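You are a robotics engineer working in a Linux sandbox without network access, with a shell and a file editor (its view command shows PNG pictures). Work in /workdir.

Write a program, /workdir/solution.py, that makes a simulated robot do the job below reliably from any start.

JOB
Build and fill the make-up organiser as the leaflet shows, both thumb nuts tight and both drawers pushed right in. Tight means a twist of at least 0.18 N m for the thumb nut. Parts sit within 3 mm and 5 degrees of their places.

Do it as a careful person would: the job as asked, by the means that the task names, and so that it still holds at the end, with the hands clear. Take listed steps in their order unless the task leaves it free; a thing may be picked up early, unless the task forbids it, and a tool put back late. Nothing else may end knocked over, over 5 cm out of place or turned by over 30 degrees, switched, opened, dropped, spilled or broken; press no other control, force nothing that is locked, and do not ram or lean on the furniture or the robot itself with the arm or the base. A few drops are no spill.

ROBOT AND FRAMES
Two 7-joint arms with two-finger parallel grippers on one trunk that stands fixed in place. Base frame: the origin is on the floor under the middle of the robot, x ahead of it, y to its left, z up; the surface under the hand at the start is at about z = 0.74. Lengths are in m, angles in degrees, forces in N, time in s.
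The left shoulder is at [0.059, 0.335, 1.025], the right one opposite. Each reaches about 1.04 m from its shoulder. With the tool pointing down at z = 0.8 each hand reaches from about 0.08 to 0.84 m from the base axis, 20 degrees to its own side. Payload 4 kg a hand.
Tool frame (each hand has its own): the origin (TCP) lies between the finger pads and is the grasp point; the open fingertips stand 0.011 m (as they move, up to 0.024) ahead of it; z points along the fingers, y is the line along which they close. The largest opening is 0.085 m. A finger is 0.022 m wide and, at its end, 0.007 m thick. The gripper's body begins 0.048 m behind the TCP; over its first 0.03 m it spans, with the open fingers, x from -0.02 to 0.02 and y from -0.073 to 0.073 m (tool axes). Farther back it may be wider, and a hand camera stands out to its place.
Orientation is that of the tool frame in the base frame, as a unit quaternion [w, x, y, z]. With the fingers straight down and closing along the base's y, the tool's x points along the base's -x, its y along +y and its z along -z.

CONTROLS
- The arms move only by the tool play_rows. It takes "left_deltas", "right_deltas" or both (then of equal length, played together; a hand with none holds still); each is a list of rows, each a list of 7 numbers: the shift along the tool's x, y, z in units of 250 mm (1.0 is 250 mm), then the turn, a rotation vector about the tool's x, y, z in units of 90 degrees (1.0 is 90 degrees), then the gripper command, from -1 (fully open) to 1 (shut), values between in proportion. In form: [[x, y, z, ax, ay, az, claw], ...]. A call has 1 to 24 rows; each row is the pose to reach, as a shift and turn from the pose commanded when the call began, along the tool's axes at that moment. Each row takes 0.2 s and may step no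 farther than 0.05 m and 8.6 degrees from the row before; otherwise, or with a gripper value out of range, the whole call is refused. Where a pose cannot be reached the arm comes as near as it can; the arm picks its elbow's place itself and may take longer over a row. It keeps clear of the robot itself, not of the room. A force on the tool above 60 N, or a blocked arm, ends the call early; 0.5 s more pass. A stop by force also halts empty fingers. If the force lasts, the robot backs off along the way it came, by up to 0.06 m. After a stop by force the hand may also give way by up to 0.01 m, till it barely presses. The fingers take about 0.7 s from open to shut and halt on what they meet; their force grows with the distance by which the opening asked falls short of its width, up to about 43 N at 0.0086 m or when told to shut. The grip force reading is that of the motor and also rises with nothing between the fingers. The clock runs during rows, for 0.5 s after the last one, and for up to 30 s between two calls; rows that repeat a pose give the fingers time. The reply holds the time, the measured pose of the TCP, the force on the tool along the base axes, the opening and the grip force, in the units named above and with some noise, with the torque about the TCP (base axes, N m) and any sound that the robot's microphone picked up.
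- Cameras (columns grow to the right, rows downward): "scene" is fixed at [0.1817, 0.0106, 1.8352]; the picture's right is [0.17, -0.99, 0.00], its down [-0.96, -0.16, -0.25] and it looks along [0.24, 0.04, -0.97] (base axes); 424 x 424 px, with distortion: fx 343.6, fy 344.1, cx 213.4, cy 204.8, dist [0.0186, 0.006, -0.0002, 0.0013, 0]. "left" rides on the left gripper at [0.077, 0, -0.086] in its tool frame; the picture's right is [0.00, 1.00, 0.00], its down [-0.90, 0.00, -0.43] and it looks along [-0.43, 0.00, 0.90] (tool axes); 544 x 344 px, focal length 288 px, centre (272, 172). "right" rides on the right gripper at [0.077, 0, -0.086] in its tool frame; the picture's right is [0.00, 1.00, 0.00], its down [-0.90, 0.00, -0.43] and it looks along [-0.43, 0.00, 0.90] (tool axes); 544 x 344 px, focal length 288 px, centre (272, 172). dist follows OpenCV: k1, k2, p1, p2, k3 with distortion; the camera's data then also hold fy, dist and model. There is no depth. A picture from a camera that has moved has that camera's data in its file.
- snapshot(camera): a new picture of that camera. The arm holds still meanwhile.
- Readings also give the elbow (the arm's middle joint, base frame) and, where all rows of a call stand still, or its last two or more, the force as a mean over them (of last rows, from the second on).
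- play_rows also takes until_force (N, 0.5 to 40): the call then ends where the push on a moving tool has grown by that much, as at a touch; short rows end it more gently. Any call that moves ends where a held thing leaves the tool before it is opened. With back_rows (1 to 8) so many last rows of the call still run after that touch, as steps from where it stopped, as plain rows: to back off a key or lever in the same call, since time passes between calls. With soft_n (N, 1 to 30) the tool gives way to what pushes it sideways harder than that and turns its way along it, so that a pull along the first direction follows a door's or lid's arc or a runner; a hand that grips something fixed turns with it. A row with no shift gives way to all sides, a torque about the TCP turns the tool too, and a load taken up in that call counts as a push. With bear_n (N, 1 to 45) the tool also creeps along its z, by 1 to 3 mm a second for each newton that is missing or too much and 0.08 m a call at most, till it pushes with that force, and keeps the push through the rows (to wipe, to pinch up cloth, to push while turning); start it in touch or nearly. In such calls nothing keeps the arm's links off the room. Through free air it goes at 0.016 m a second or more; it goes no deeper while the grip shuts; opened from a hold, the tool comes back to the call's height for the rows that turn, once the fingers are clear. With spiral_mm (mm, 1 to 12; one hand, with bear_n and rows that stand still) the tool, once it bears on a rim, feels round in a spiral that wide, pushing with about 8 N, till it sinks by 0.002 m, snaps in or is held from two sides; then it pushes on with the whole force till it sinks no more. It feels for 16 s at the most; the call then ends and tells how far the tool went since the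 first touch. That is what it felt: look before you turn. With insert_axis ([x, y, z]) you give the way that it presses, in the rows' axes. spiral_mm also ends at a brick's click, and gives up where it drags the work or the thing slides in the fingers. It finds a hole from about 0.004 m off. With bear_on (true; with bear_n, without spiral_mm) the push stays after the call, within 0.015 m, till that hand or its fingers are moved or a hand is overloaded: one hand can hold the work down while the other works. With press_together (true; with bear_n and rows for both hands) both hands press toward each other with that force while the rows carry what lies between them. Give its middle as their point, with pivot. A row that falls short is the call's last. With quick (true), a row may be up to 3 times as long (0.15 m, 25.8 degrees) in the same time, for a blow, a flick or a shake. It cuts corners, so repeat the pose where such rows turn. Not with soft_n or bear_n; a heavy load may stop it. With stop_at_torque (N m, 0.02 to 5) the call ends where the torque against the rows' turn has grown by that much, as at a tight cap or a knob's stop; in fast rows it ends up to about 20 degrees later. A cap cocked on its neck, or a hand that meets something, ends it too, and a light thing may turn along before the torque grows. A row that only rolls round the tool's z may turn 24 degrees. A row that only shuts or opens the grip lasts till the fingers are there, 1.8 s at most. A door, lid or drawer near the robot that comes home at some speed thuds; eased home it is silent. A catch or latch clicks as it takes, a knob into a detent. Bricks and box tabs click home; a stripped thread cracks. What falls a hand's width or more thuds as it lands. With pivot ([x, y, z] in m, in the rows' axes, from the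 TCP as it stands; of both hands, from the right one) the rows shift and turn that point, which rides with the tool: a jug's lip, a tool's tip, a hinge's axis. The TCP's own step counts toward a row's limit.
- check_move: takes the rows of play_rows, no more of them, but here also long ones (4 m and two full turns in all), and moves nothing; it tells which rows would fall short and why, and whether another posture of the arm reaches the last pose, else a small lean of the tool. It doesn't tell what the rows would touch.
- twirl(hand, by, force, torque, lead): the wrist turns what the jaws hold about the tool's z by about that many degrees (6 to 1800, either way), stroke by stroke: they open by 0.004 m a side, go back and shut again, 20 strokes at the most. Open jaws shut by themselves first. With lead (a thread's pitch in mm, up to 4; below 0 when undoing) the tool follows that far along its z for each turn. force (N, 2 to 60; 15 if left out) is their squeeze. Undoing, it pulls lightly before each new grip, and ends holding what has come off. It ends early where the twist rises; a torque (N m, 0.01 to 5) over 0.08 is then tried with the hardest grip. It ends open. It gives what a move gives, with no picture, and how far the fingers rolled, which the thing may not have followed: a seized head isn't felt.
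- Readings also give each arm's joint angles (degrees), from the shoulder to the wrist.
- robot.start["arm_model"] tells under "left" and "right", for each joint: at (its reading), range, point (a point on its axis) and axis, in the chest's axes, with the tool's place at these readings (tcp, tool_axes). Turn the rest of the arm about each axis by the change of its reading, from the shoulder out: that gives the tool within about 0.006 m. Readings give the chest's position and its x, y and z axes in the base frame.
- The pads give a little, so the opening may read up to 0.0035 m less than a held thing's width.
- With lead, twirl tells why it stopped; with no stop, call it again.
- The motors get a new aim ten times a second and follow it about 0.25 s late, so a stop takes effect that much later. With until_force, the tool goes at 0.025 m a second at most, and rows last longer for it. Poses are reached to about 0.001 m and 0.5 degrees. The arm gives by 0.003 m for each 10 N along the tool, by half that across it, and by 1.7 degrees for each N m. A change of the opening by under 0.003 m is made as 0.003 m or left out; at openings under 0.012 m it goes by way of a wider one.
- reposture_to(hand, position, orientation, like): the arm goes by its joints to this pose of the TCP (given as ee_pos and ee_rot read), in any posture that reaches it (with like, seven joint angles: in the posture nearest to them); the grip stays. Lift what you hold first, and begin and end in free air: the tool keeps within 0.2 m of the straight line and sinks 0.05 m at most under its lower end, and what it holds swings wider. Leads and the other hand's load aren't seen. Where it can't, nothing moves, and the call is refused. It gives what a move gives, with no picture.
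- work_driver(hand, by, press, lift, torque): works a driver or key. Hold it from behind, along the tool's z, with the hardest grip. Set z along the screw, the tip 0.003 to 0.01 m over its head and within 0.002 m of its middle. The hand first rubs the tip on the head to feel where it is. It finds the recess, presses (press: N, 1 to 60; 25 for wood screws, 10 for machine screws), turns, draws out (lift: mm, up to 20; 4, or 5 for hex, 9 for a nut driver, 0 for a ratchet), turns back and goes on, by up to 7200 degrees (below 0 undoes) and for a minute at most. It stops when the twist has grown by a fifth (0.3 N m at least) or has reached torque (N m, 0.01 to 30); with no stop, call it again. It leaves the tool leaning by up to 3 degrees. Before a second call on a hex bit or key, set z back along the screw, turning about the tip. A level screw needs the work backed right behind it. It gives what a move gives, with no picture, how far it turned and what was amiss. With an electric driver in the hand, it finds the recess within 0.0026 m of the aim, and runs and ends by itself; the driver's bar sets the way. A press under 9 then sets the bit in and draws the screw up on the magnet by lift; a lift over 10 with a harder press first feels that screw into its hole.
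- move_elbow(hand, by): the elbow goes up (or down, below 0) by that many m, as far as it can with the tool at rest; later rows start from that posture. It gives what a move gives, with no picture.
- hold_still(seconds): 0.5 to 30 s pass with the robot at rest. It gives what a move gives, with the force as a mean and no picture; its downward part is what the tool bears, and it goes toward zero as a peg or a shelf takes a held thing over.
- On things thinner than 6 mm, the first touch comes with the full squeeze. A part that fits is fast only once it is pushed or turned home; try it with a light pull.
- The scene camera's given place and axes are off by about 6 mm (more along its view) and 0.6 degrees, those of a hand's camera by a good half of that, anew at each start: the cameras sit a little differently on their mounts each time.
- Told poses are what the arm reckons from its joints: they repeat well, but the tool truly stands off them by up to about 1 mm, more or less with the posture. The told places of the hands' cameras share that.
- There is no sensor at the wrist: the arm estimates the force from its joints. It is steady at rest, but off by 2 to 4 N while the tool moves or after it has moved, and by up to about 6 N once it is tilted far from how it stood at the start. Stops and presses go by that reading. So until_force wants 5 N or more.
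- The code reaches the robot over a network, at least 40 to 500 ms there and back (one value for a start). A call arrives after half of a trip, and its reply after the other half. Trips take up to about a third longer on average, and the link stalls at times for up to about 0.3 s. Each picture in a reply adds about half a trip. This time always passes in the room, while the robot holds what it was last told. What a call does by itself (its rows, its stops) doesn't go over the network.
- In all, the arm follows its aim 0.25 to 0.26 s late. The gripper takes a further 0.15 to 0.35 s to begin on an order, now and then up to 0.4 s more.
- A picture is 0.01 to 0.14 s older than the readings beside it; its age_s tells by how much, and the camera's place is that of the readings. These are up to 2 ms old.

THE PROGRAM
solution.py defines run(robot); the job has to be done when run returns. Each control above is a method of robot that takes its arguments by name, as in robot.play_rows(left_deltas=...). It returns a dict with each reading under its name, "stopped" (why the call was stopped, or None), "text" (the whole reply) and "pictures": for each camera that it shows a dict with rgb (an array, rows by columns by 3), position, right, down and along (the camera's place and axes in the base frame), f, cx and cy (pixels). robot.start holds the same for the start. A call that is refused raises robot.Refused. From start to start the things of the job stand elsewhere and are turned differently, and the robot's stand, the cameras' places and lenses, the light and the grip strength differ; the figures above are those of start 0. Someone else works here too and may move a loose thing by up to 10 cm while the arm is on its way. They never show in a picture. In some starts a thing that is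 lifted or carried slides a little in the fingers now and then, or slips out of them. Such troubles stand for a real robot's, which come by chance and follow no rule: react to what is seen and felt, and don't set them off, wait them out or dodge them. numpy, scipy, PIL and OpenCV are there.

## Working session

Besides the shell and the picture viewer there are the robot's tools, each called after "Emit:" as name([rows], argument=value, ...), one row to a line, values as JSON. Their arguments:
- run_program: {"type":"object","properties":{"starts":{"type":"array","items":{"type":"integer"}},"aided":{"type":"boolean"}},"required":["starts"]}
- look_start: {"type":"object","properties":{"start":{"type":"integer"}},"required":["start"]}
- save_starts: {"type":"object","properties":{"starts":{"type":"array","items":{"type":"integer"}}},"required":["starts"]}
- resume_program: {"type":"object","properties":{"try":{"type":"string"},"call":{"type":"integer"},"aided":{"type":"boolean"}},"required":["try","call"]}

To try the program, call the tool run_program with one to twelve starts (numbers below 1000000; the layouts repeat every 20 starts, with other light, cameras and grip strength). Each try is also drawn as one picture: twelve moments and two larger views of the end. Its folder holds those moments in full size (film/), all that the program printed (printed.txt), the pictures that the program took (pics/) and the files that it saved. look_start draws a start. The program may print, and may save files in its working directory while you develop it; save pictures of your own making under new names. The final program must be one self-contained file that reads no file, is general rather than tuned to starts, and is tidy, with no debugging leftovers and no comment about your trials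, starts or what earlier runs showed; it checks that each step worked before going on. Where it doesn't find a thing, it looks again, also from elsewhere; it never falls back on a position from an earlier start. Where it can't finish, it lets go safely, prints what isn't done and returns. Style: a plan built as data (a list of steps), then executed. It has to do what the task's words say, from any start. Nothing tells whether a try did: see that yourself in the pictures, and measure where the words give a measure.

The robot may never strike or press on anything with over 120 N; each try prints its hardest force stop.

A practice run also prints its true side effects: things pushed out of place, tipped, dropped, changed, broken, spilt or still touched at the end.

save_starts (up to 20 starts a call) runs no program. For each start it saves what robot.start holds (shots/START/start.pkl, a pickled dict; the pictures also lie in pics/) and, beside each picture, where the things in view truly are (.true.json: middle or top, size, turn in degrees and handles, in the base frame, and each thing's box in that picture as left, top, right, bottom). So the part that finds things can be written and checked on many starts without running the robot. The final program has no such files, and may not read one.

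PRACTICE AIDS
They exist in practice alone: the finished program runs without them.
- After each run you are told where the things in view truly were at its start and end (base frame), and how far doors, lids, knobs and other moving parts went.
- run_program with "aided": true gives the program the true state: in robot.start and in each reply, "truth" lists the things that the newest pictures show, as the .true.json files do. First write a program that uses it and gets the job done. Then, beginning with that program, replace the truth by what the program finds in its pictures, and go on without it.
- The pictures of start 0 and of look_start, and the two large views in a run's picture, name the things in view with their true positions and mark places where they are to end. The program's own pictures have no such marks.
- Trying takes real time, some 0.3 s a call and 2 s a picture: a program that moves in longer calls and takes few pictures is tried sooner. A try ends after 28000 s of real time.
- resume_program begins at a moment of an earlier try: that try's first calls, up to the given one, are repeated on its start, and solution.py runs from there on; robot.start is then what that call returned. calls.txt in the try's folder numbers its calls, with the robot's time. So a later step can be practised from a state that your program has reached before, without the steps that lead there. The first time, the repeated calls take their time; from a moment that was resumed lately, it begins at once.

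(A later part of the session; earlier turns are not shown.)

```bash
cd /workdir && cat src/h_plan.py
```

```text
# ---------------------------------------------------------------- planning moves

ROOMY = 0.025
BACK = 0.05
LIFT = np.array([0 * UP, 0.03 * UP])
TRUNK = Shape([[(-300, 150), (-450, 450), (0, 1150)]])
TABLE_TOP = Shape([[(0, 1500), (-1500, 1500), (-700, 0)]])


class Berth(NamedTuple):
    """A pose for a part, and the shifts that lead from there out into free air."""
    pose: np.ndarray
    way: np.ndarray

    def shifts(self):
        return np.vstack([self.way[:1]] + [np.linspace(a, b, 3)[1:] for a, b in zip(self.way, self.way[1:])])


class Meeting(NamedTuple):
    """A pose in the air at which the other hand takes a part over, and its grip."""
    pose: np.ndarray
    grip: Grip


@lru_cache(None)
def limb_shape(length):
    return Shape([[span(0, 100), span(0, 100), (-length / MM - 30, 50)]])


def other_hand(hand):
    return HANDS[1 - HANDS.index(hand)]


def cheapest(costs, count):
    """The indices of the least finite costs."""
    order = np.argsort(costs, axis=None, kind="stable")[:count]
    return [np.unravel_index(index, costs.shape) for index in order if np.isfinite(costs.flat[index])]


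class Planner:
    """Tells which poses and ways are free, from the things known and the arms' build."""

    def __init__(self, start, things):
        self.things = things
        self.arms = {hand: Kinematics(start, hand) for hand in HANDS}
        self.ignored, self.failed_grips = [], []
        self.area = None

    def obstacles(self, moving=None):
        return [(thing.shape, thing.placed()) for thing in self.things
                if thing.holder not in HANDS and thing is not moving and thing not in self.ignored]

    def clearance(self, shape, poses, obstacles):
        gaps = np.full(len(poses), 0.04)
        for other, pose in obstacles + [(TABLE_TOP, shift(z=TABLE)), (TRUNK, np.eye(4))]:
            gaps = np.minimum(gaps, separation(shape, poses, other, pose))
        return gaps

    def room(self, hand, tools):
        """The least room of the joints (degrees) at each of the poses, whatever the stack's shape."""
        arm = self.arms[hand]
        return arm.room(arm.solve(tools.reshape(-1, 4, 4))).reshape(tools.shape[:-2])

    def limbs(self, hand, tools):
        """The forearm's and the upper arm's shapes and poses."""
        arm = self.arms[hand]
        elbows, wrists = arm.bones(arm.solve(tools))
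        limbs = []
        for start, end, length in ((elbows, wrists, arm.fore), (arm.shoulder, elbows, arm.upper)):
            along = unit(end - start)
            across = unit(np.cross(along, (0.01, 0.02, 1)))
            poses = np.tile(np.eye(4), (len(tools), 1, 1))
            poses[:, :3, :3], poses[:, :3, 3] = np.stack([across, np.cross(along, across), along], 2), end
            limbs.append((limb_shape(length), poses))
        return limbs

    def hand_clearance(self, hand, tools, opening, obstacles):
        """How far the gripper and the forearm stay from everything at each of these poses."""
        gaps = self.clearance(gripper_shape(opening), tools, obstacles)
        forearm, poses = self.limbs(hand, tools)[0]
        for other, pose in obstacles:
            gaps = np.minimum(gaps, separation(forearm, poses, other, pose))
        return gaps

    def arm_clearance(self, hand, tools, load, other):
        """How far an arm and its load stay from the other arm, which is given as (tool pose, load)."""
        def bodies(name, poses, held):
            return (self.limbs(name, poses) + [(gripper_shape(60), poses)]
                    + ([(held.shape, poses @ held.pose)] if held else []))
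        theirs = bodies(other_hand(hand), other[0][None], other[1])
        return np.min([separation(shape, poses, their, pose[0], 0.1)
                       for shape, poses in bodies(hand, tools, load) for their, pose in theirs], 0)

    def is_blocked(self, thing, berth):
        """Whether another loose part lies in a thing's way to its berth."""
        poses = np.array([moved(berth.pose, step) for step in berth.shifts()])
        return any(separation(thing.shape, poses, other.shape, other.pose).min() < 0 for other in self.things
                   if other.holder is None and other.kind in PARTS and other not in [thing] + self.ignored)

    def rate(self, hand, thing, grips, berth):
        """The cost of each grip on a part that comes to a berth or leaves it; inf where it can't be done."""
        tools = berth.pose @ np.array([grip.pose for grip in grips])
        carried = np.stack([moved(tools, step) for step in berth.shifts()], 1)
        emptied = np.stack([carried[:, 0] @ shift(z=-back) for back in (0, BACK / 2, BACK)], 1)
        room = self.room(hand, np.concatenate([carried, emptied], 1)).min(1)
        gaps, obstacles = np.where((room > 0) & (tools[:, 2, 2] < -0.25), 0.04, -1), self.obstacles(thing)
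        for stack, sizes in ((emptied, [grip.opening for grip in grips]), (carried, [grip.width for grip in grips])):
            for size in set(sizes):
                some = (gaps > 0.0012) & (np.array(sizes) == size)
                if some.any():
                    least = self.hand_clearance(hand, stack[some].reshape(-1, 4, 4), size, obstacles)
                    gaps[some] = np.minimum(gaps[some], least.reshape(some.sum(), -1).min(1))
        costs = (np.array([grip.cost for grip in grips]) / 2 + 3 * (1 + tools[:, 2, 2]) - 1.5 * self.arms[hand].sign * tools[:, 1, 3]
                 + 1.5 * np.exp(-np.maximum(room, 0) / 10) + np.exp(-np.maximum(gaps, 0) / 0.004))
        for failed in [berth.pose @ grip.pose for other, grip in self.failed_grips if other is thing]:
            costs += np.linalg.norm((tools - failed)[:, :3] @ (0.04, 0, -0.06, 1), axis=1) < 0.018
        return np.where(gaps > 0.0012, costs, np.inf)

    def rate_takings(self, hand, thing, grips):
        """The costs of picking a part up; they are higher where other things hide a small part from the hand's camera."""
        pose = thing.placed()
        cameras = pose @ np.array([grip.pose for grip in grips]) @ shift(z=-BACK) @ CAMERA_MOUNT
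        blind = hidden(cameras[:, :3, 3], apply(pose, thing.shape.middle), [(*pair, 0.005) for pair in self.obstacles(thing)])
        return self.rate(hand, thing, grips, Berth(pose, LIFT)) + 1.5 * blind * (thing.kind in STANDERS)

    def rate_seatings(self, hand, thing, grips, berth):
        """Costs by symmetry of the part (rows) and grip (columns). A nut is turned, so the tool must stand upright on it."""
        turns = symmetries(thing.kind)
        apt = [index for index, grip in enumerate(grips) if grip.firm and (thing.kind != "nut" or grip.pose[2, 2] < -0.985)]
        costs = np.full((len(turns), len(grips)), np.inf)
        if apt and not self.is_blocked(thing, berth):
            turned = [grips[index]._replace(pose=symmetry @ grips[index].pose) for symmetry in turns for index in apt]
            costs[:, apt] = self.rate(hand, thing, turned, berth).reshape(len(turns), -1)
        return costs

    def route(self, hand, start, spin, goal, opening, load=None, other=None, moving=None, effort=0):
        """Rows that lead from one tool pose to another through free air, or None.

        The hand leaves and arrives along straight lines; between those its joints move evenly.
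        Where that finds no roomy way, up to `effort` ways that bulge out at random are tried.
        """
        arm, obstacles = self.arms[hand], self.obstacles(moving)

        def clearance(tools):
            gaps = self.hand_clearance(hand, tools, opening, obstacles)
            if load:
                gaps = np.minimum(gaps, self.clearance(load.shape, tools @ load.pose, obstacles))
            if other:
                gaps = np.minimum(gaps, self.arm_clearance(hand, tools, load, other) * 0.5)
            return gaps

        def lowness(pose):
            """A cost for crossing the table so low that a thing that was moved meanwhile could be in the way."""
            lowest = apply(pose @ load.pose, load.shape.corners)[:, 2].min() if load else np.inf
            crossing = np.linalg.norm((goal - start)[:2, 3]) > 0.1
            return 0.2 * (crossing and min(lowest, pose[2, 3] - 0.025) < TABLE + 0.105)

        def exits(pose):
            inward = unit((arm.shoulder - pose[:3, 3]) * (1, 1, 0))
            least = min(clearance(pose[None])[0] - 0.0005, 0.008)
            found = [(lowness(pose), np.zeros((0, 4, 4)), pose)] if least >= 0.008 else []
            back, slant = -pose[:3, 2], unit(UP + inward)
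            for first, second in ((UP, UP), (back, UP), (UP, slant), (unit(2 * UP + inward),) * 2, (back, slant),
                                  (unit(UP + 2 * inward), slant), (back, back)):
                line = moved([pose] * 11, np.cumsum([0.02 * first] * 3 + [0.03 * second] * 8, 0))
                gaps, room = clearance(line), arm.room(arm.solve(line) * (1, 1, 1, 1, 1, 0))
                good = np.cumprod((gaps >= least) & (room > -3))
                found += [(0.03 * index + 0.001 * len(found) + lowness(line[index]), line[:index + 1], line[index])
                          for index in (1, 2, 4, 6, 8, 10) if good[index] and gaps[index] > 0.012]
            return found

        pairs = sorted(product(exits(start), exits(goal)), key=lambda pair: pair[0][0] + pair[1][0])
        random, best = np.random.default_rng(0), (0.008, None)
        courses = [(pair, np.zeros(6)) for pair in pairs[:6] + pairs[6::max(len(pairs) // 30, 1)] + pairs[-3:]]
        courses += [(pairs[random.integers(len(pairs))], random.normal(0, (10, 8, 8, 15, 10, 30)) * index / effort * 2)
                    for index in range(effort if pairs else 0)]
        for ((_, out, first), (_, back, last)), bulge in courses:
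            ends = arm.solve(np.array([first, last]))
            ends[0, 5] = spin + wrap(ends[0, 5] - spin)

            def joints(shares):
                return ends[0] + np.outer(shares, ends[1] - ends[0]) + np.outer(np.sin(np.pi * shares), bulge)

            if bulge.any() and best[0] > 0.016:
                break
            if arm.room(joints(np.linspace(0, 1, 9))).min() < min(arm.room(ends).min() - 1, 5):
                continue
            fine = arm.forward(joints(np.linspace(0, 1, 40)))
            steps = np.maximum(np.linalg.norm(np.diff(fine[:, :3, 3], axis=0), axis=1) / 0.04,
                               Rotation.from_matrix((inv(fine[:-1]) @ fine[1:])[:, :3, :3]).magnitude() / np.radians(7.2))
            travel = np.r_[0, np.cumsum(steps)]
            shares = np.interp(np.linspace(0, travel[-1], 2 * int(travel[-1]) + 3), travel, np.linspace(0, 1, 40))
            middle = arm.forward(joints(shares))
            gaps = clearance(middle)
            away = np.linalg.norm(middle[:, None, :3, 3] - middle[[0, -1], :3, 3], axis=2)
            least = (gaps + np.maximum(ROOMY + 0.002 - gaps[[0, -1]] - 0.3 * away, 0).max(1)).min()
            if least > best[0] and gaps.min() > 0.006:
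                best = (least, np.concatenate([out, middle[2::2], back[-2::-1], [goal]]))
            if best[0] >= ROOMY:
                break
        return best[1]

    def can_carry(self, hand, thing, grip, start, goal):
        """Whether a part can be carried from one pose to another in this grip."""
        start, goal = start @ grip.pose, goal @ grip.pose
        spin = self.arms[hand].solve(start[None])[0, 5]
        return self.route(hand, start, spin, goal, grip.width, Thing(thing.kind, inv(grip.pose)), moving=thing) is not None

    def twist(self, hand, starts, goals):
        """A cost for how far the wrist has to spin between tool poses."""
        spins = [self.arms[hand].solve(poses.reshape(-1, 4, 4))[:, 5].reshape(poses.shape[:-2]) for poses in (starts, goals)]
        return np.abs(spins[1] - spins[0]) / 250

    def seating(self, hand, thing, grip, start, berth):
        """The berth, turned so that a part held in this grip can be brought there from `start`, or None."""
        goals = berth.pose @ np.array(symmetries(thing.kind))
        costs = self.rate_seatings(hand, thing, [grip], berth)[:, 0] + self.twist(hand, start @ grip.pose, goals @ grip.pose)
        for index, in cheapest(costs, 3):
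            if self.can_carry(hand, thing, grip, start, moved(goals[index], berth.way[-1])):
                return Berth(goals[index], berth.way)
        return None

    def good_grips(self, hand, thing, berth, count):
        grips = grips_of(thing.kind)
        return [grips[index] for index, in cheapest(self.rate_seatings(hand, thing, grips, berth).min(0), count)]

    def spot(self, hand, thing, grip, start, takers, shunned=None, stance=np.eye(4)):
        """A free berth on the table for a held part, from which one of the takers (hand, grip) can fetch it."""
        grid = np.array(list(product(np.arange(0.2, 0.8, 0.025), np.arange(-0.6, 0.6, 0.025))))
        grid = grid[[cv2.pointPolygonTest(self.area, (x, y), True) > min(thing.shape.radius / 2, 0.035) for x, y in grid]]
        if shunned is not None:
            grid = grid[np.linalg.norm(grid[:, None] - shunned[:, :2], axis=2).min(1) > 0.16]
        turns = np.array([turn("z", yaw) @ stance for yaw in range(0, 360, 15 if thing.kind in FRAME_PARTS else 30)])
        poses = np.array([shift(x, y, TABLE) @ turns for x, y in grid]).reshape(-1, 4, 4)
        gaps = np.min([separation(thing.shape, poses, *pair) for pair in self.obstacles(thing)], 0)
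        poses, gaps = poses[gaps > 0.012], np.minimum(gaps[gaps > 0.012], 0.04)
        if not len(poses) or not takers:
            return None
        rooms = np.array([self.room(name, poses @ other.pose) for name, other in takers])
        rooms = np.minimum(np.minimum(rooms, self.room(hand, poses @ grip.pose)), 25)
        costs = -rooms / 25 - gaps / 0.03 + np.linalg.norm(poses[:, :3, 3] - start[:3, 3], axis=1)
        costs = np.where(rooms > 3, costs + 0.05 * np.arange(len(takers))[:, None], np.inf)
        for index, in cheapest(costs.min(0), 60):
            berth, (name, other) = Berth(poses[index], LIFT), takers[costs[:, index].argmin()]
            if (np.isfinite(self.rate(hand, thing, [grip], berth) + self.rate(name, thing, [other], berth))[0]
                    and self.can_carry(hand, thing, grip, start, moved(berth.pose, LIFT[-1]))):
                return berth
        return None

    def open_spot(self, hand, thing, grip, start):
        """A free berth at which a held part is laid down as it hangs, within reach of both hands if that can be."""
        hanging = frame(rotation=start[:3, :3]) @ shift(*-thing.shape.middle)
        lowest = min(apply(hanging, thing.shape.surface())[:, 2].min(),
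                     apply(hanging @ grip.pose, gripper_shape(grip.width).surface(0.02))[:, 2].min() - 0.004)
        spots = (self.spot(hand, thing, grip, start, [(taker, grip)], stance=shift(z=-lowest) @ hanging)
                 for taker in (other_hand(hand), hand))
        return next(filter(None, spots), None)

    def meeting(self, hand, thing, grip, start, offered):
        """A meeting at which the other hand takes a held part over in one of the offered grips, or None."""
        taker, obstacles = other_hand(hand), self.obstacles(thing)
        turns = np.concatenate([euler("zx", *np.array(list(product(range(0, 360, 15), (0, 90, -90)))).T),
                                Rotation.random(200, random_state=0).as_matrix()])
        poses = np.array([frame(place, rotation) for rotation in turns
                          for place in product((0.38, 0.48), (-0.1, 0, 0.1), (1.0, 1.08))]) @ shift(*-thing.shape.middle)
        poses = poses[np.min([self.room(hand, poses @ grip.pose @ shift(z=-back)) for back in (0, BACK)], 0) > 5]
        backs = np.array([shift(z=-back) for back in (0, BACK / 2, BACK)])
        apart_by = np.array([min(separation(gripper_shape(other.opening), other.pose @ backs, gripper_shape(grip.opening),
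                                            grip.pose @ back).min() for back in backs) for other in offered])
        shut_by = np.array([separation(gripper_shape(other.width), other.pose[None], gripper_shape(grip.width), grip.pose)[0]
                            for other in offered])
        costs = 0.02 * np.arange(len(offered)) - 50 * np.minimum(apart_by, 0.04) + 3 * ((apart_by < 0.008) | (shut_by < 0.0015))
        costs[(apart_by < 0.005) | (shut_by < -0.001)] = np.inf
        for index, in cheapest(costs, 6) if len(poses) else []:
            given, taken = poses @ grip.pose, poses @ offered[index].pose
            rooms = np.minimum(self.room(hand, given), self.room(taker, taken[:, None] @ backs).min(1))
            costs = np.where(rooms > 5, given[:, 2, 2] + taken[:, 2, 2] - np.minimum(rooms, 25) / 25, np.inf)
            for which, in cheapest(costs, 60):
                limbs = [self.limbs(name, tools[which][None]) for name, tools in ((hand, given), (taker, taken))]
                if (min(separation(*first, second[0], second[1][0], 0.1)[0] for first, second in product(*limbs)) > 0.06
                        and self.hand_clearance(taker, taken[which] @ backs, offered[index].opening, obstacles).min() > 0.03
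                        and self.clearance(thing.shape, poses[which][None], obstacles)[0] > 0.03
                        and self.can_carry(hand, thing, grip, start, poses[which])):
                    return Meeting(poses[which], offered[index])
        return None

    def detour(self, hand, thing, grip, start, offers):
        """Where a held part goes so as to change its grip for one of the offers (hand: grips), or None."""
        if thing.kind in STANDERS:
            berth = self.spot(hand, thing, grip, start, [(name, other) for name in HANDS for other in offers[name][:12]])
            if berth:
                return berth
        return self.meeting(hand, thing, grip, start, offers[other_hand(hand)]) if offers[other_hand(hand)] else None

    def offers(self, thing, berth):
        return {hand: self.good_grips(hand, thing, berth, 80) for hand in HANDS}

    def fetching(self, things, berth):
        """Which hand is to pick up which of the things, and in which grip, for it to get to the berth; or None."""
        grips, goals = grips_of(things[0].kind), berth.pose @ np.array(symmetries(things[0].kind))
        held = np.array([grip.pose for grip in grips])
        takes = np.array([[self.rate_takings(hand, thing, grips) for hand in HANDS] for thing in things])
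        puts = np.array([self.rate_seatings(hand, things[0], grips, berth) for hand in HANDS])
        twists = np.array([[self.twist(hand, thing.placed() @ held, goals[:, None] @ held) for hand in HANDS] for thing in things])
        for which, side, index in cheapest((takes[:, :, None] + puts + twists).min(2), 12):
            thing, hand = things[which], HANDS[side]
            if self.seating(hand, thing, grips[index], moved(thing.placed(), LIFT[-1]), berth):
                return hand, thing, grips[index]
        offers = self.offers(things[0], berth)
        for side in HANDS:
            if things[0].kind not in STANDERS and not offers[other_hand(side)]:
                takes[:, HANDS.index(side)] = np.inf
        candidates = cheapest(takes, 200)
        for which, side, index in candidates[:4] + candidates[4::5] if any(offers.values()) else []:
            thing, hand = things[which], HANDS[side]
            if self.detour(hand, thing, grips[index], moved(thing.placed(), LIFT[-1]), offers):
                return hand, thing, grips[index]
        return None

    def shifting(self, thing):
        """Which hand can at least lift a part and lay it down in the open, and in which grip; or None."""
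        grips = makeshift_grips(thing.kind)
        costs = np.array([self.rate_takings(hand, thing, grips) for hand in HANDS])
        for side, index in cheapest(costs, 40)[::4]:
            if self.open_spot(HANDS[side], thing, grips[index], moved(thing.placed(), LIFT[-1])):
                return HANDS[side], thing, grips[index]
        return None

    def dragging(self, thing):
        """Which hand can press its shut fingers on a part and draw it into the open, from which pose, by which shift; or None."""
        pose, obstacles = thing.placed(), self.obstacles(thing)
        middle, shares = apply(pose, thing.shape.middle), np.linspace(0, 1, 7)[:, None]
        pulls = np.array([rot("z", yaw) @ (length, 0, 0) for length, yaw in product((0.03, 0.06, 0.1), range(0, 360, 30))])
        costs = []
        for pull in pulls:
            gaps = np.array([separation(thing.shape, moved([pose] * 7, shares * pull), *pair) for pair in obstacles])
            outside = max(-cv2.pointPolygonTest(self.area, tuple(middle[:2] + pull[:2]), True), 0)
            free = (gaps.min(1) > np.minimum(gaps[:, 0], 0.003) - 0.001).all()
            costs.append(2 * np.linalg.norm(pull) + 30 * outside + np.exp(-gaps[:, -1] / 0.015).sum() if free else np.inf)
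        azimuth, lean, spin = np.array(list(product(range(0, 360, 10), (1, 15, 30, 45), range(0, 360, 90)))).T
        touches = np.tile(shift(*middle + 0.12 * UP), (len(spin), 1, 1))
        touches[:, :3, :3] = euler("ZYZ", azimuth, 180 - lean, spin)
        touches = touches @ shift(z=-fingertip(0))
        for _ in range(12):
            touches = moved(touches, -np.outer(separation(gripper_shape(0), touches, thing.shape, pose), UP))
        for index, in cheapest(np.array(costs), 12):
            tools = np.stack([moved(touches, step) for step in (BACK * UP, *shares[::2] * pulls[index])], 1)
            gaps = self.clearance(gripper_shape(0), tools.reshape(-1, 4, 4), obstacles).reshape(len(tools), -1).min(1)
            rooms = np.minimum([self.room(hand, tools).min(1) for hand in HANDS], np.minimum(gaps / MM, 20))
            for side, which in cheapest(np.where(rooms > 1.2, lean / 5 - rooms, np.inf), 1):
                return HANDS[side], touches[which], pulls[index]
        return None

    def viewpoints(self, hand, target, distances, tilts, others=()):
        """Free tool poses from which the camera has the target a little above its picture's middle."""
        distance, tilt, azimuth, roll = np.array(list(product(distances, tilts, range(0, 360, 30), range(0, 360, 45)))).T
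        cameras = np.tile(np.eye(4), (len(roll), 1, 1))
        cameras[:, :3, :3] = euler("ZYZ", azimuth, 180 - tilt, roll)
        cameras[:, :3, 3] = target - distance[:, None] * cameras[:, :3, 2]
        tools = cameras @ turn("x", -8) @ inv(CAMERA_MOUNT)
        tools = tools[(self.room(hand, tools) > 10) & (tools[:, 2, 2] < -0.1)]
        if len(tools):
            tools = tools[self.hand_clearance(hand, tools, 85, self.obstacles()) > 0.03]
        for other in others:
            if len(tools):
                tools = tools[self.arm_clearance(hand, tools, None, other) > 0.06]
        return tools
```

```bash
cd /workdir && ls runs | tail -14; grep -n "" runs/031_start82/log.txt | sed -n '/held drawer 2/,$p' | head -70
```

```text
030_start7
030_start9
031_start72
031_start73
031_start74
031_start75
031_start76
031_start77
031_start78
031_start79
031_start80
031_start81
031_start82
031_start83
308:539| == checkpoint held drawer 2 clock 1256.5 real 940
309:547|    base 0.91 [-0.17 -0.55 -0.02  0.04  0.01  0.07]
310:547|    measure drawer 2 0.83 held [-0.37 -0.93  1.11  0.03  1.18  0.16] 0.0148
311:548|    advance [  0. -69.  25.]  [  0.21 -68.38  24.82   0.1   -0.23  -0.08] [1.4, 0.7, 1.5]
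312:551|    base 0.89 [ 0.09  0.44  0.14  0.07  0.   -0.05]
313:551|    no slide 0.81 0.8 [-0.   -0.01  0.05 -0.04 -0.02  0.02]
314:551|    measure drawer 2 0.81 held [-0.37 -0.87  1.15  0.05  1.23  0.06] 0.0148
315:552|    advance [  0.  -69.    0.6]  [  0.04 -68.69   0.5    0.26  -0.1   -0.06] [0.5, 0.8, 1.6]
316:555|    base 0.9 [-0.52 -0.62  0.03  0.11  0.01  0.45]
317:555|    no slide 0.72 0.68 [ 0.05  0.84  1.67 -0.32  0.04  0.  ]
318:555|    measure drawer 2 0.72 held [-0.61 -0.64  2.29  0.18  1.34  0.11] 0.0148
319:556|    advance [  0.  -59.    0.6]  [  0.28 -59.15   0.56  -0.03  -0.09   0.04] [1.8, 1.1, -0.7]
320:559|    base 0.89 [ 0.44  0.51  0.08 -0.04  0.01 -0.35]
321:559|    no slide 0.64 0.67 [-0.18  0.06  0.28 -0.04  0.18 -0.07]
322:559|    measure drawer 2 0.64 held [-0.04 -0.85  0.93  0.11  0.93 -0.01] 0.0148
323:560|    advance [  0.  -41.5   0.6]  [ -0.09 -41.68   0.06   0.22   0.04   0.06] [-0.1, -0.2, 1.6]
324:563|    base 0.88 [ 0.43  0.17 -0.18 -0.01  0.03 -0.3 ]
325:563|    no slide 0.58 0.62 [-0.2  -0.02  0.35 -0.02  0.12  0.03]
326:563|    slide? 0.58 0.76 [ 5.17  0.74 -0.33 -0.16 66.59  0.6 ]
327:563|    measure drawer 2 0.76 held [ 5.58  0.03 -0.42 -0.07 67.72  0.06] 0.0148
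328:565| !! trouble the drawer has turned in the fingers
329:565| == checkpoint trouble clock 1302.9 real 980
330:568|    note play_rows left None ['left hand out of reach, approached as far as the arm can: row 6 (row 6: joint 4 at its end (1 is at the shoulder); short by 0.008 m and 6.0 degrees)']
331:568|    short left [-8.68 -5.35 -3.78 -1.49 -1.85 -4.81] [34.2, 65.5, 0.7, 145.1, 96.2, 69.0, -36.9]
332:569|    note play_rows left None ['left hand out of reach, approached as far as the arm can: row 1 (row 1: joint 4 at its end (1 is at the shoulder); short by 0.009 m and 4.0 degrees)']
333:569|    short left [-7.83 -4.31 -3.2  -1.12 -1.68 -3.88] [22.0, 67.8, -14.5, 145.1, 94.6, 84.3, -35.5]
334:570|    note play_rows left None ['left hand out of reach, approached as far as the arm can: row 1 (row 1: joint 4, 6 at its end (1 is at the shoulder); short by 0.004 m and 2.0 degrees)']
335:570|    short left [-7.34 -3.66 -1.78 -0.25 -1.38 -2.1 ] [-0.2, 81.3, -42.9, 145.4, 91.8, 117.9, -33.4]
336:571|    note move_elbow left None ['left hand out of reach, approached as far as the arm can: row 1']
337:573|    short left [-5.79 -3.7  -1.87 -0.31 -1.08 -0.5 ] [-0.6, 81.7, -43.4, 145.3, 91.9, 118.4, -31.6]
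338:574|    note move_elbow left None ['left hand out of reach, approached as far as the arm can: row 1']
339:575|    note play_rows left None ['left hand out of reach, approached as far as the arm can: row 1 (row 1: joint 4, 6 at its end (1 is at the shoulder); short by 0.008 m and 2.0 degrees)']
340:575|    short left [-5.7  -3.49 -2.09 -0.39 -1.12 -0.44] [-0.6, 81.7, -43.4, 145.4, 91.9, 118.4, -31.7]
341:576|    note move_elbow left None ['left hand out of reach, approached as far as the arm can: row 1']
342:577|    short left [-5.63 -3.22 -1.98  0.08 -1.02 -0.38] [-0.7, 82.1, -43.5, 145.8, 92.2, 118.9, -32.1]
343:578|    note move_elbow left None ['left hand out of reach, approached as far as the arm can: row 1']
344:579|    note play_rows left stopped in row 2 (left hand): the force on the tool changed by as much as was asked; the commanded pose now lies on the row's line, as far along as the tool got ["stopped in row 2 (left hand): the force on the tool changed by as much as was asked; the commanded pose now lies on the row's line, as far along as the tool got"]
345:581|    note play_rows left None ['left hand out of reach, approached as far as the arm can: row 1 (row 1: joint 4, 6 at its end (1 is at the shoulder); short by 0.01 m and 0.0 degrees)']
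346:581|    short left [-0.36  0.01 50.1   0.03  0.08 -0.14] [-0.3, 81.9, -43.1, 146.1, 92.3, 118.6, -32.7]
347:582|    note play_rows left None ['left hand out of reach, approached as far as the arm can: row 1 (row 1: joint 4, 6 at its end (1 is at the shoulder); short by 0.008 m and 0.0 degrees)']
348:582|    short left [-0.27  0.01 50.14  0.03  0.08 -0.14] [-0.3, 81.9, -43.1, 146.1, 92.3, 118.6, -32.7]
349:583|    note play_rows left None ['left hand out of reach, approached as far as the arm can: row 1 (row 1: joint 4, 6 at its end (1 is at the shoulder); short by 0.008 m and 0.0 degrees)']
350:583|    short left [-0.25  0.1  50.09  0.03  0.08 -0.14] [-0.3, 81.9, -43.1, 146.1, 92.3, 118.6, -32.7]
351:583| !! trouble the left arm didn't get where it should
352:583| == checkpoint trouble clock 1333.7 real 998
353:583| !! trouble there is no free way for the left hand
354:583| == checkpoint trouble clock 1333.7 real 999
355:583| !! trouble there is no free way for the left hand
356:583| == checkpoint trouble clock 1333.7 real 999
357:583| !! trouble there is no free way for the left hand
358:583| == checkpoint trouble clock 1333.7 real 1000
359:583| !! trouble there is no free way for the left hand
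360:583| == checkpoint trouble clock 1333.7 real 1001
361:584| !! trouble there is no free way for the left hand
362:584| == checkpoint trouble clock 1337.1 real 1002
363:585| !! trouble there is no free way for the left hand
364:585| == checkpoint trouble clock 1338.8 real 1003
365:585| !! trouble there is no free way for the left hand
366:585| == checkpoint trouble clock 1338.8 real 1005
367:586| !! trouble there is no free way for the left hand
368:586| == checkpoint trouble clock 1341.2 real 1006
369:587| !! trouble there is no free way for the left hand
370:587| == checkpoint trouble clock 1343.1 real 1007
371:588| !! trouble there is no free way for the left hand
372:588| == checkpoint trouble clock 1345.0 real 1008
373:588| Traceback (most recent call last):
374:  File "solution.py", line 2870, in script
375:    job.carry_out(PLAN)
376:    ~~~~~~~~~~~~~^^^^^^
377:  File "solution.py", line 2667, in carry_out
```

```bash
cd /workdir && python mv2.py 031_start82:563:raw 031_start82:563b:raw 031_start82:559:raw 031_start82:559b:raw 2>&1 | tail -3; sed -n '555,590p' runs/031_start82/calls.log | cut -c1-260
```

```text
(no output)
```

View /workdir/tmp/m.png

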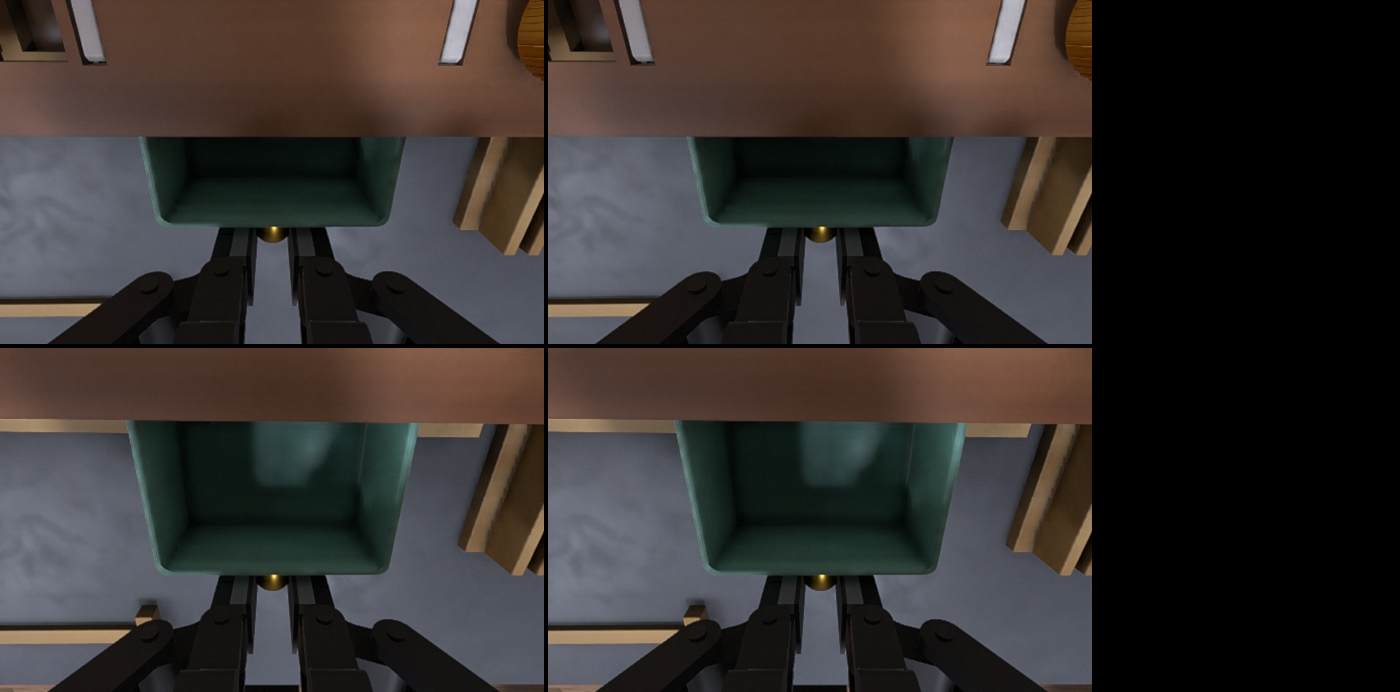

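```bash
cd /workdir && ls runs/031_start82 | head -20; wc -l runs/031_start82/calls.*; grep -E "^(56[0-9]|57[0-9]|58[0-9])\b" runs/031_start82/calls.log | cut -c1-300; cat exp_lib.py | head -120
```

```text
calls.log
calls.txt
film
film.png
log.txt
pics
printed.txt
shots.pkl
solution.py
states.pkl
  414 runs/031_start82/calls.log
  588 runs/031_start82/calls.txt
 1002 total
560 1292.9 play_rows left {'left_deltas': 6, 'until_force': 5} p[423.2, -33.3, 792.6] F[-0.1, -0.2, 1.6] M[0.1, 0.08, 0.01] g0.0148/28.9 q[42, 45, -4, 91, 4, 45, -48]  
561 1294.0 hold_still None {'seconds': 0.5}  
564 1302.1 play_rows left {'left_deltas': 14, 'until_force': 15} p[382.6, -33.2, 793.5] F[1.2, 0.9, -0.2] M[0.08, 0.27, -0.03] g0.0148/28.9 q[45, 42, -4, 97, 4, 42, -51]  
565 1302.9 play_rows left {'left_deltas': 1, 'until_force': 15} p[382.9, -33.1, 793.4] F[1.1, 0.8, -0.2] M[0.09, 0.25, -0.03] g0.0148/29.7 q[45, 42, -4, 97, 4, 42, -51]  
566 1304.6 hold_still None {'seconds': 1}  
567 1310.5 play_rows left {'left_deltas': 20} p[385.2, 416.4, 834.0] F[1.7, -3.4, 3.3] M[-0.34, 0.28, 0.44] g0.0148/29.8 q[48, 57, 14, 130, 66, 56, -35]  
568 1312.7 play_rows left {'left_deltas': 7} p[381.2, 461.4, 820.2] F[3.2, -3.7, 11.8] M[-0.15, 0.47, 0.44] g0.0152/29.3 q[34, 66, 1, 145, 96, 69, -37]  ['left hand out of reach, approached as far as the arm can: row 6 (row 6: joint 4 at its end (1 is at the shoulder); short by 0.008 m and 6.0 degre
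569 1313.9 play_rows left {'left_deltas': 2} p[380.4, 462.1, 819.2] F[0.9, -1.7, 15.6] M[-0.43, 0.44, 0.19] g0.0152/29.7 q[22, 68, -14, 145, 95, 84, -36]  ['left hand out of reach, approached as far as the arm can: row 1 (row 1: joint 4 at its end (1 is at the shoulder); short by 0.009 m and 4.0 deg
570 1315.9 play_rows left {'left_deltas': 2} p[380.4, 463.4, 818.2] F[1.5, -0.6, 24.1] M[-0.08, 0.06, 0.21] g0.0148/29.4 q[0, 81, -43, 145, 92, 118, -33]  ['left hand out of reach, approached as far as the arm can: row 1 (row 1: joint 4, 6 at its end (1 is at the shoulder); short by 0.004 m and 2.0 
571 1316.9 move_elbow left {'by': 0.3} p[380.4, 463.6, 818.0] F[1.2, -1.2, 23.3] M[0.02, 0.03, 0.24] g0.0148/29.3 q[1, 80, -42, 145, 92, 116, -34]  ['left hand out of reach, approached as far as the arm can: row 1']
572 1320.8 play_rows right {'right_deltas': 12} p[387.3, -580.3, 1109.1] F[0.8, -1.4, -1.4] M[0.07, 0.04, 0.0] g0.0846/0.0 q[-27, 0, 26, 100, -22, 65, 60]  
573 1321.9 play_rows left {'left_deltas': 2} p[380.1, 462.8, 816.8] F[3.6, 0.3, 41.1] M[-0.36, -0.16, 0.34] g0.0148/29.7 q[-1, 82, -43, 145, 92, 118, -32]  
574 1322.9 move_elbow left {'by': 0.3} p[379.9, 462.7, 816.8] F[3.3, 0.2, 41.2] M[-0.36, -0.16, 0.32] g0.0148/29.4 q[-1, 82, -43, 145, 92, 118, -32]  ['left hand out of reach, approached as far as the arm can: row 1']
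575 1323.8 play_rows left {'left_deltas': 2} p[379.8, 462.7, 816.8] F[3.1, 0.2, 41.4] M[-0.38, -0.15, 0.31] g0.0148/29.3 q[-1, 82, -43, 145, 92, 118, -32]  ['left hand out of reach, approached as far as the arm can: row 1 (row 1: joint 4, 6 at its end (1 is at the shoulder); short by 0.008 m and 2.0
576 1324.8 move_elbow left {'by': 0.3} p[379.7, 462.8, 816.8] F[3.1, 0.0, 41.2] M[-0.42, -0.15, 0.38] g0.0148/29.1 q[1, 80, -42, 146, 92, 116, -32]  ['left hand out of reach, approached as far as the arm can: row 1']
577 1326.0 play_rows left {'left_deltas': 2} p[379.6, 462.9, 816.7] F[2.2, -0.9, 53.2] M[-0.32, -0.15, 0.4] g0.0148/29.5 q[-1, 82, -44, 146, 92, 119, -32]  
578 1326.9 move_elbow left {'by': 0.3} p[379.6, 463.0, 816.7] F[1.9, -0.7, 53.4] M[-0.34, -0.16, 0.35] g0.0148/28.3 q[-1, 82, -44, 146, 92, 119, -32]  ['left hand out of reach, approached as far as the arm can: row 1']
579 1328.6 play_rows left {'left_deltas': 20, 'until_force': 5} p[380.5, 463.1, 817.0] F[1.2, -1.4, 8.1] M[-0.5, 0.14, 0.25] g0.0148/29.1 q[0, 82, -43, 146, 92, 118, -33] stopped in row 2 (left hand): the force on the tool changed by as much as was asked; the commanded pose now lies on the row's lin
580 1331.1 play_rows left {'left_deltas': 1} p[380.6, 463.1, 816.9] F[2.5, -0.3, 3.4] M[-0.48, 0.3, 0.45] g0.0324/0.0 q[0, 82, -43, 146, 92, 119, -33]  
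581 1332.0 play_rows left {'left_deltas': 5, 'until_force': 20} p[380.6, 463.3, 817.3] F[2.5, -0.3, 3.3] M[-0.47, 0.29, 0.45] g0.0324/0.0 q[0, 82, -43, 146, 92, 119, -33]  ['left hand out of reach, approached as far as the arm can: row 1 (row 1: joint 4, 6 at its end (1 is at the shoulder); short by
582 1332.8 play_rows left {'left_deltas': 6, 'until_force': 20} p[380.6, 463.3, 817.2] F[2.7, -0.4, 3.4] M[-0.47, 0.3, 0.48] g0.0324/0.1 q[0, 82, -43, 146, 92, 119, -33]  ['left hand out of reach, approached as far as the arm can: row 1 (row 1: joint 4, 6 at its end (1 is at the shoulder); short by 
583 1333.7 play_rows left {'left_deltas': 6, 'until_force': 20} p[380.5, 463.3, 817.2] F[2.6, -0.5, 3.4] M[-0.47, 0.3, 0.48] g0.0324/0.1 q[0, 82, -43, 146, 92, 119, -33]  ['left hand out of reach, approached as far as the arm can: row 1 (row 1: joint 4, 6 at its end (1 is at the shoulder); short by 
584 1337.1 play_rows left {'left_deltas': 1} p[380.6, 463.3, 817.2] F[2.6, -0.4, 3.4] M[-0.48, 0.3, 0.46] g0.0164/0.0 q[0, 82, -43, 146, 92, 119, -33]  
585 1338.8 play_rows left {'left_deltas': 1} p[380.6, 463.3, 817.2] F[2.6, -0.4, 3.3] M[-0.48, 0.3, 0.46] g0.0324/0.0 q[0, 82, -43, 146, 92, 119, -33]  
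586 1341.2 play_rows left {'left_deltas': 1} p[380.6, 463.3, 817.2] F[2.4, -0.3, 3.3] M[-0.48, 0.28, 0.45] g0.0164/0.1 q[0, 82, -43, 146, 92, 119, -33]  
587 1343.1 play_rows left {'left_deltas': 1} p[380.6, 463.3, 817.2] F[2.6, -0.3, 3.4] M[-0.49, 0.29, 0.46] g0.0324/0.1 q[0, 82, -43, 146, 92, 119, -33]  
588 1345.0 play_rows left {'left_deltas': 1} p[380.6, 463.3, 817.2] F[2.6, -0.3, 3.3] M[-0.48, 0.28, 0.46] g0.0164/0.0 q[0, 82, -43, 146, 92, 119, -33]  


import pickle, time, zlib, base64, traceback
np.set_printoptions(suppress=True, linewidth=200, precision=2)
DEV = dict(calls=0, shots=[], job=None, log=[], t0=time.time(), states={})
def log(*a):
    line = ' '.join(str(x) for x in a); DEV['log'].append(line)
    with open('log.txt', 'a') as f: f.write('%d| %s\n' % (DEV['calls'], line))
def md(T):
    v = to_vector(T); return np.round(np.r_[v[:3] * 1000, np.degrees(v[3:])], 2)
def called(rig, control, arguments):
    DEV['calls'] += 1; r = rig.readings
    notes = [l for l in r['text'].split('\n') if l.strip() and not l.startswith(('left_', 'right_', 'chest', 'clock', 'left joints', 'right joints'))]
    h = arguments.get('hand') or ('left' if 'left_deltas' in arguments else 'right' if 'right_deltas' in arguments else None)
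    with open('calls.log', 'a') as f:
        f.write('%d %.1f %s %s %s' % (DEV['calls'], r['clock'], control, h, {k: (len(v) if 'deltas' in k else v) for k, v in arguments.items() if k not in ('hand', 'position', 'orientation', 'like')}))
        if h: f.write(' p%s F%s M%s g%s/%s q%s' % (np.round(np.array(r[h + '_ee_pos']) * 1000, 1).tolist(), r[h + '_ft_force'], r[h + '_wrist_torque'], r[h + '_finger_gap'], r[h + '_finger_force'], [round(q) for q in r[h + '_joint angles']]))
        f.write(' %s %s\n' % (r['stopped'] or '', notes or ''))
    if notes and not all('touch' in n or 'commanded pose lies' in n for n in notes): log('   note', control, h, r['stopped'], notes)
def frozen(things):
    return [(t.kind, t.colour, t.pose.copy(), things.index(t.holder) if isinstance(t.holder, Thing) else t.holder) for t in things]
def pictured(views):
    for v in views:
        DEV['calls'] += 1
        DEV['shots'].append(dict(rgb=v.rgb.astype(np.uint8), f=v.focal, cx=v.centre[0] + .5, cy=v.centre[1] + .5, hand=v.hand, tools=v.tools, gaps=v.gaps, call=DEV['calls'], mounts=dict(v.mounts), things=frozen(DEV['job'].things) if DEV['job'] else [], tag=''))
def checkpoint(job, tag):
    DEV['states'][DEV['calls']] = dict(tag=tag, things=frozen(job.things), mounts=dict(job.rig.mounts), arms={h: (a.offset, a.aim, a.claw) for h, a in job.rig.arms.items()}, model=DEV['model'], extra=job.memory())
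    log('== checkpoint', tag, 'clock', job.rig.readings['clock'], 'real %.0f' % (time.time() - DEV['t0']))
def save():
    pickle.dump(DEV['shots'], open('shots.pkl', 'wb')); pickle.dump(DEV['states'], open('states.pkl', 'wb'))
```

```bash
cd /workdir && cat dry.py | head -60; cat devlib.py | head -50; sed -n '566,570p' runs/031_start82/calls.txt | cut -c1-400
```

```text
"""dry.py N...  kinematic dry run of the plan on layout N (tmp/worldN.pkl);  dry.py RUN:CALL from a checkpoint"""
import glob,pickle,sys,time,traceback
for f in sorted(glob.glob('/workdir/src/*.py')): exec(compile(open(f).read(),f,'exec'),globals())
np.set_printoptions(precision=2,suppress=True,linewidth=180)
DEV={}; VERB='-v' in sys.argv; OUT=[]
def log(*a):
    if a[0]=='!! trouble' and OUT[-1:]!=['[%s]'%a[1]]: OUT.append('[%s]'%a[1])
    if VERB: print(*a)
def md(T): v=to_vector(T); return np.round(np.r_[v[:3]*1000,np.degrees(v[3:])],1)
def called(*a): pass
def pictured(*a): pass
def checkpoint(job,tag): log('==',tag)
def fit(freedom,*a,**k): return {t:1.0 for t in freedom}
def locate(*a,**k): return 1,1
def seems_gone(*a): return False
def has_left(*a): return False
def in_sight(*a): return True
def relocate(*a): return True
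def way_round_votes(*a): return 1
EFFORT=25
class Fake:
    class Refused(Exception): pass
    def __init__(s,model,tools):
        s.model=model; s.tools=dict(tools); s.gap={h:.085 for h in HANDS}; s.width={h:0 for h in HANDS}; s.kin={h:Kinematics(model,h) for h in HANDS}; s.rows=0
        s.start={**model,**s.read()}
    def read(s):
        r={'stopped':None,'text':'','clock':s.rows*.2}
        for h in HANDS:
            T=s.tools[h]; x,y,z,w=Rotation.from_matrix(T[:3,:3]).as_quat(); j=s.kin[h].solve(T[None])
            r.update({h+'_ee_pos':T[:3,3].copy(),h+'_ee_rot':[w,x,y,z],h+'_finger_gap':s.gap[h],h+'_joint angles':s.kin[h].as_read(j[0]),h+'_elbow':s.kin[h].bones(j)[0][0],h+'_ft_force':[0,0,0],h+'_wrist_torque':[0,0,0],h+'_finger_force':0})
        return r
    def play_rows(s,**k):
        for h in HANDS:
            if h+'_deltas' in k:
                R=np.array(k[h+'_deltas']); s.rows+=len(R)+3
                P=[np.eye(4)]+[from_vector(np.r_[r[:3]*.25,r[3:6]*np.pi/2]) for r in R]
                for a,b in zip(P,P[1:]):
                    d,an=apart(a,b)
                    if d>.05 or an>8.6 and not (d<.005 and an<24): raise s.Refused('step %.3f %.1f'%(d,an))
                s.tools[h]=s.tools[h]@P[-1]; s.gap[h]=max((1-R[-1,6])/2*.085, s.width[h])
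        return s.read()
    def hold_still(s,**k): s.rows+=3; return s.read()
    def move_elbow(s,**k): return s.read()
    def twirl(s,hand,**k): s.gap[hand]=.035; return {**s.read(),'stopped':'torque asked'}
    def snapshot(s,camera):
        C=s.tools[camera]@CAMERA_MOUNT; s.rows+=2
        return {'pictures':{camera:dict(rgb=np.zeros((8,8,3)),f=288,cx=272,cy=172,position=C[:3,3],right=C[:3,0],down=C[:3,1],along=C[:3,2])}}
def note(x): OUT.append(x); log('##',x)
def spy(cls,name,fn):
    old=getattr(cls,name)
    def new(self,*a,**k):
        return fn(old,self,*a,**k)
    setattr(cls,name,new)
def _grasp(old,self,hand,thing,grip,*a,**k):
    self.rig.robot.width[hand]=grip.width*MM; note(hand[0].upper()+thing.kind[:2]); return old(self,hand,thing,grip,*a,**k)
def _watch(old,self,*a,**k):
    r=old(self,*a,**k)
    if not r: note('(blind)')
    return r
spy(Job,'release',lambda old,self,hand,*a:(old(self,hand,*a),self.rig.robot.width.update({hand:0}))[0]); spy(Job,'grasp',_grasp); spy(Job,'watch',_watch)
import glob,pickle,sys,time
from PIL import Image
for f in sorted(glob.glob('/workdir/src/*.py')): exec(compile(open(f).read(),f,'exec'),globals())
np.set_printoptions(precision=3,suppress=True,linewidth=180)
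def quat_R(q): return Rotation.from_quat([q[1],q[2],q[3],q[0]]).as_matrix()
def load(run): return pickle.load(open(sorted(glob.glob(f'/workdir/runs/{run}*'),key=len)[0]+'/shots.pkl','rb'))
def camT(p):
    return frame(p['position'],Rotation.from_matrix(np.array([p['right'],p['down'],p['along']]).T).as_matrix())
def toolT(r,h): return frame(r[h+'_ee_pos'],quat_R(r[h+'_ee_rot']))
def told_mounts(S):
    M={}
    for h in HANDS:
        v=[to_vector(inv(CAMERA_MOUNT)@inv(toolT(s['read'],h))@camT(s)) for s in S if s['hand']==h]
        if v: M[h]=CAMERA_MOUNT@from_vector(np.mean(v,0))
    return M
def mkviews(S,M,mounts):
    V=[]
    for s in S:
        h=s['hand']
        if h+'_ee_pos' in s['read']:
            tools={k:toolT(s['read'],k) for k in HANDS}; gaps={k:s['read'][k+'_finger_gap'] for k in HANDS}
        else:
            tools={k:shift(0,0,3) for k in HANDS}; gaps={k:0.085 for k in HANDS}
        tools[h]=camT(s)@inv(M[h]); V.append(View(s,h,tools,gaps,mounts))
    return V
def mmdeg(T): v=to_vector(T); return np.r_[v[:3]*1000,np.degrees(v[3:])]
def draw(view,things,scene=(),z=3,crop=True,found=True):
    im=cv2.resize(view.rgb.astype(np.uint8),None,fx=z,fy=z,interpolation=cv2.INTER_CUBIC); allp=[]
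    for t in things:
        s=Sighting(t,view,list(scene)+[o for o in things if o not in scene])
        if not len(s.points): continue
        s.search(2); m=s.misses(); allp.append(s.pixels)
        for p,a,e,st in zip(s.pixels,s.along,m,s.strength):
            c=(0,255,0) if st>0 and abs(e)<0.5 else (255,255,0) if st>0 and abs(e)<1 else (255,0,0)
            p0=((p-a*0.7+.5)*z-.5)*16;p1=((p+a*0.7+.5)*z-.5)*16
            cv2.line(im,tuple(int(x) for x in p0),tuple(int(x) for x in p1),c,1,cv2.LINE_AA,4)
    if crop and allp:
        P=np.vstack(allp); lo=np.maximum(P.min(0)-15,0).astype(int)*z; hi=(P.max(0)+15).astype(int)*z
        im=im[lo[1]:hi[1],lo[0]:hi[0]]
    return im[::-1,::-1]
def sheet_out(ims,out='/workdir/tmp/m.png',W=1700):
    x=y=0;rh=0;pos=[]
    for i in ims:
        if x+i.shape[1]>W and x>0: x=0;y+=rh+4;rh=0
        pos.append((x,y));x+=i.shape[1]+4;rh=max(rh,i.shape[0])
    C=Image.new('RGB',(W,y+rh))
    for i,p in zip(ims,pos): C.paste(Image.fromarray(np.ascontiguousarray(i)),p)
    C.save(out)
def views2(S,mounts): return [View(s,s['hand'],s['tools'],s['gaps'],mounts) for s in S]
def per_line(thing,views,scene=(),radius=2,only=None,minn=8):
566 1304.6 s hold_still
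567 1310.5 s play_rows
568 1312.7 s play_rows
569 1313.9 s play_rows
570 1315.9 s play_rows
```

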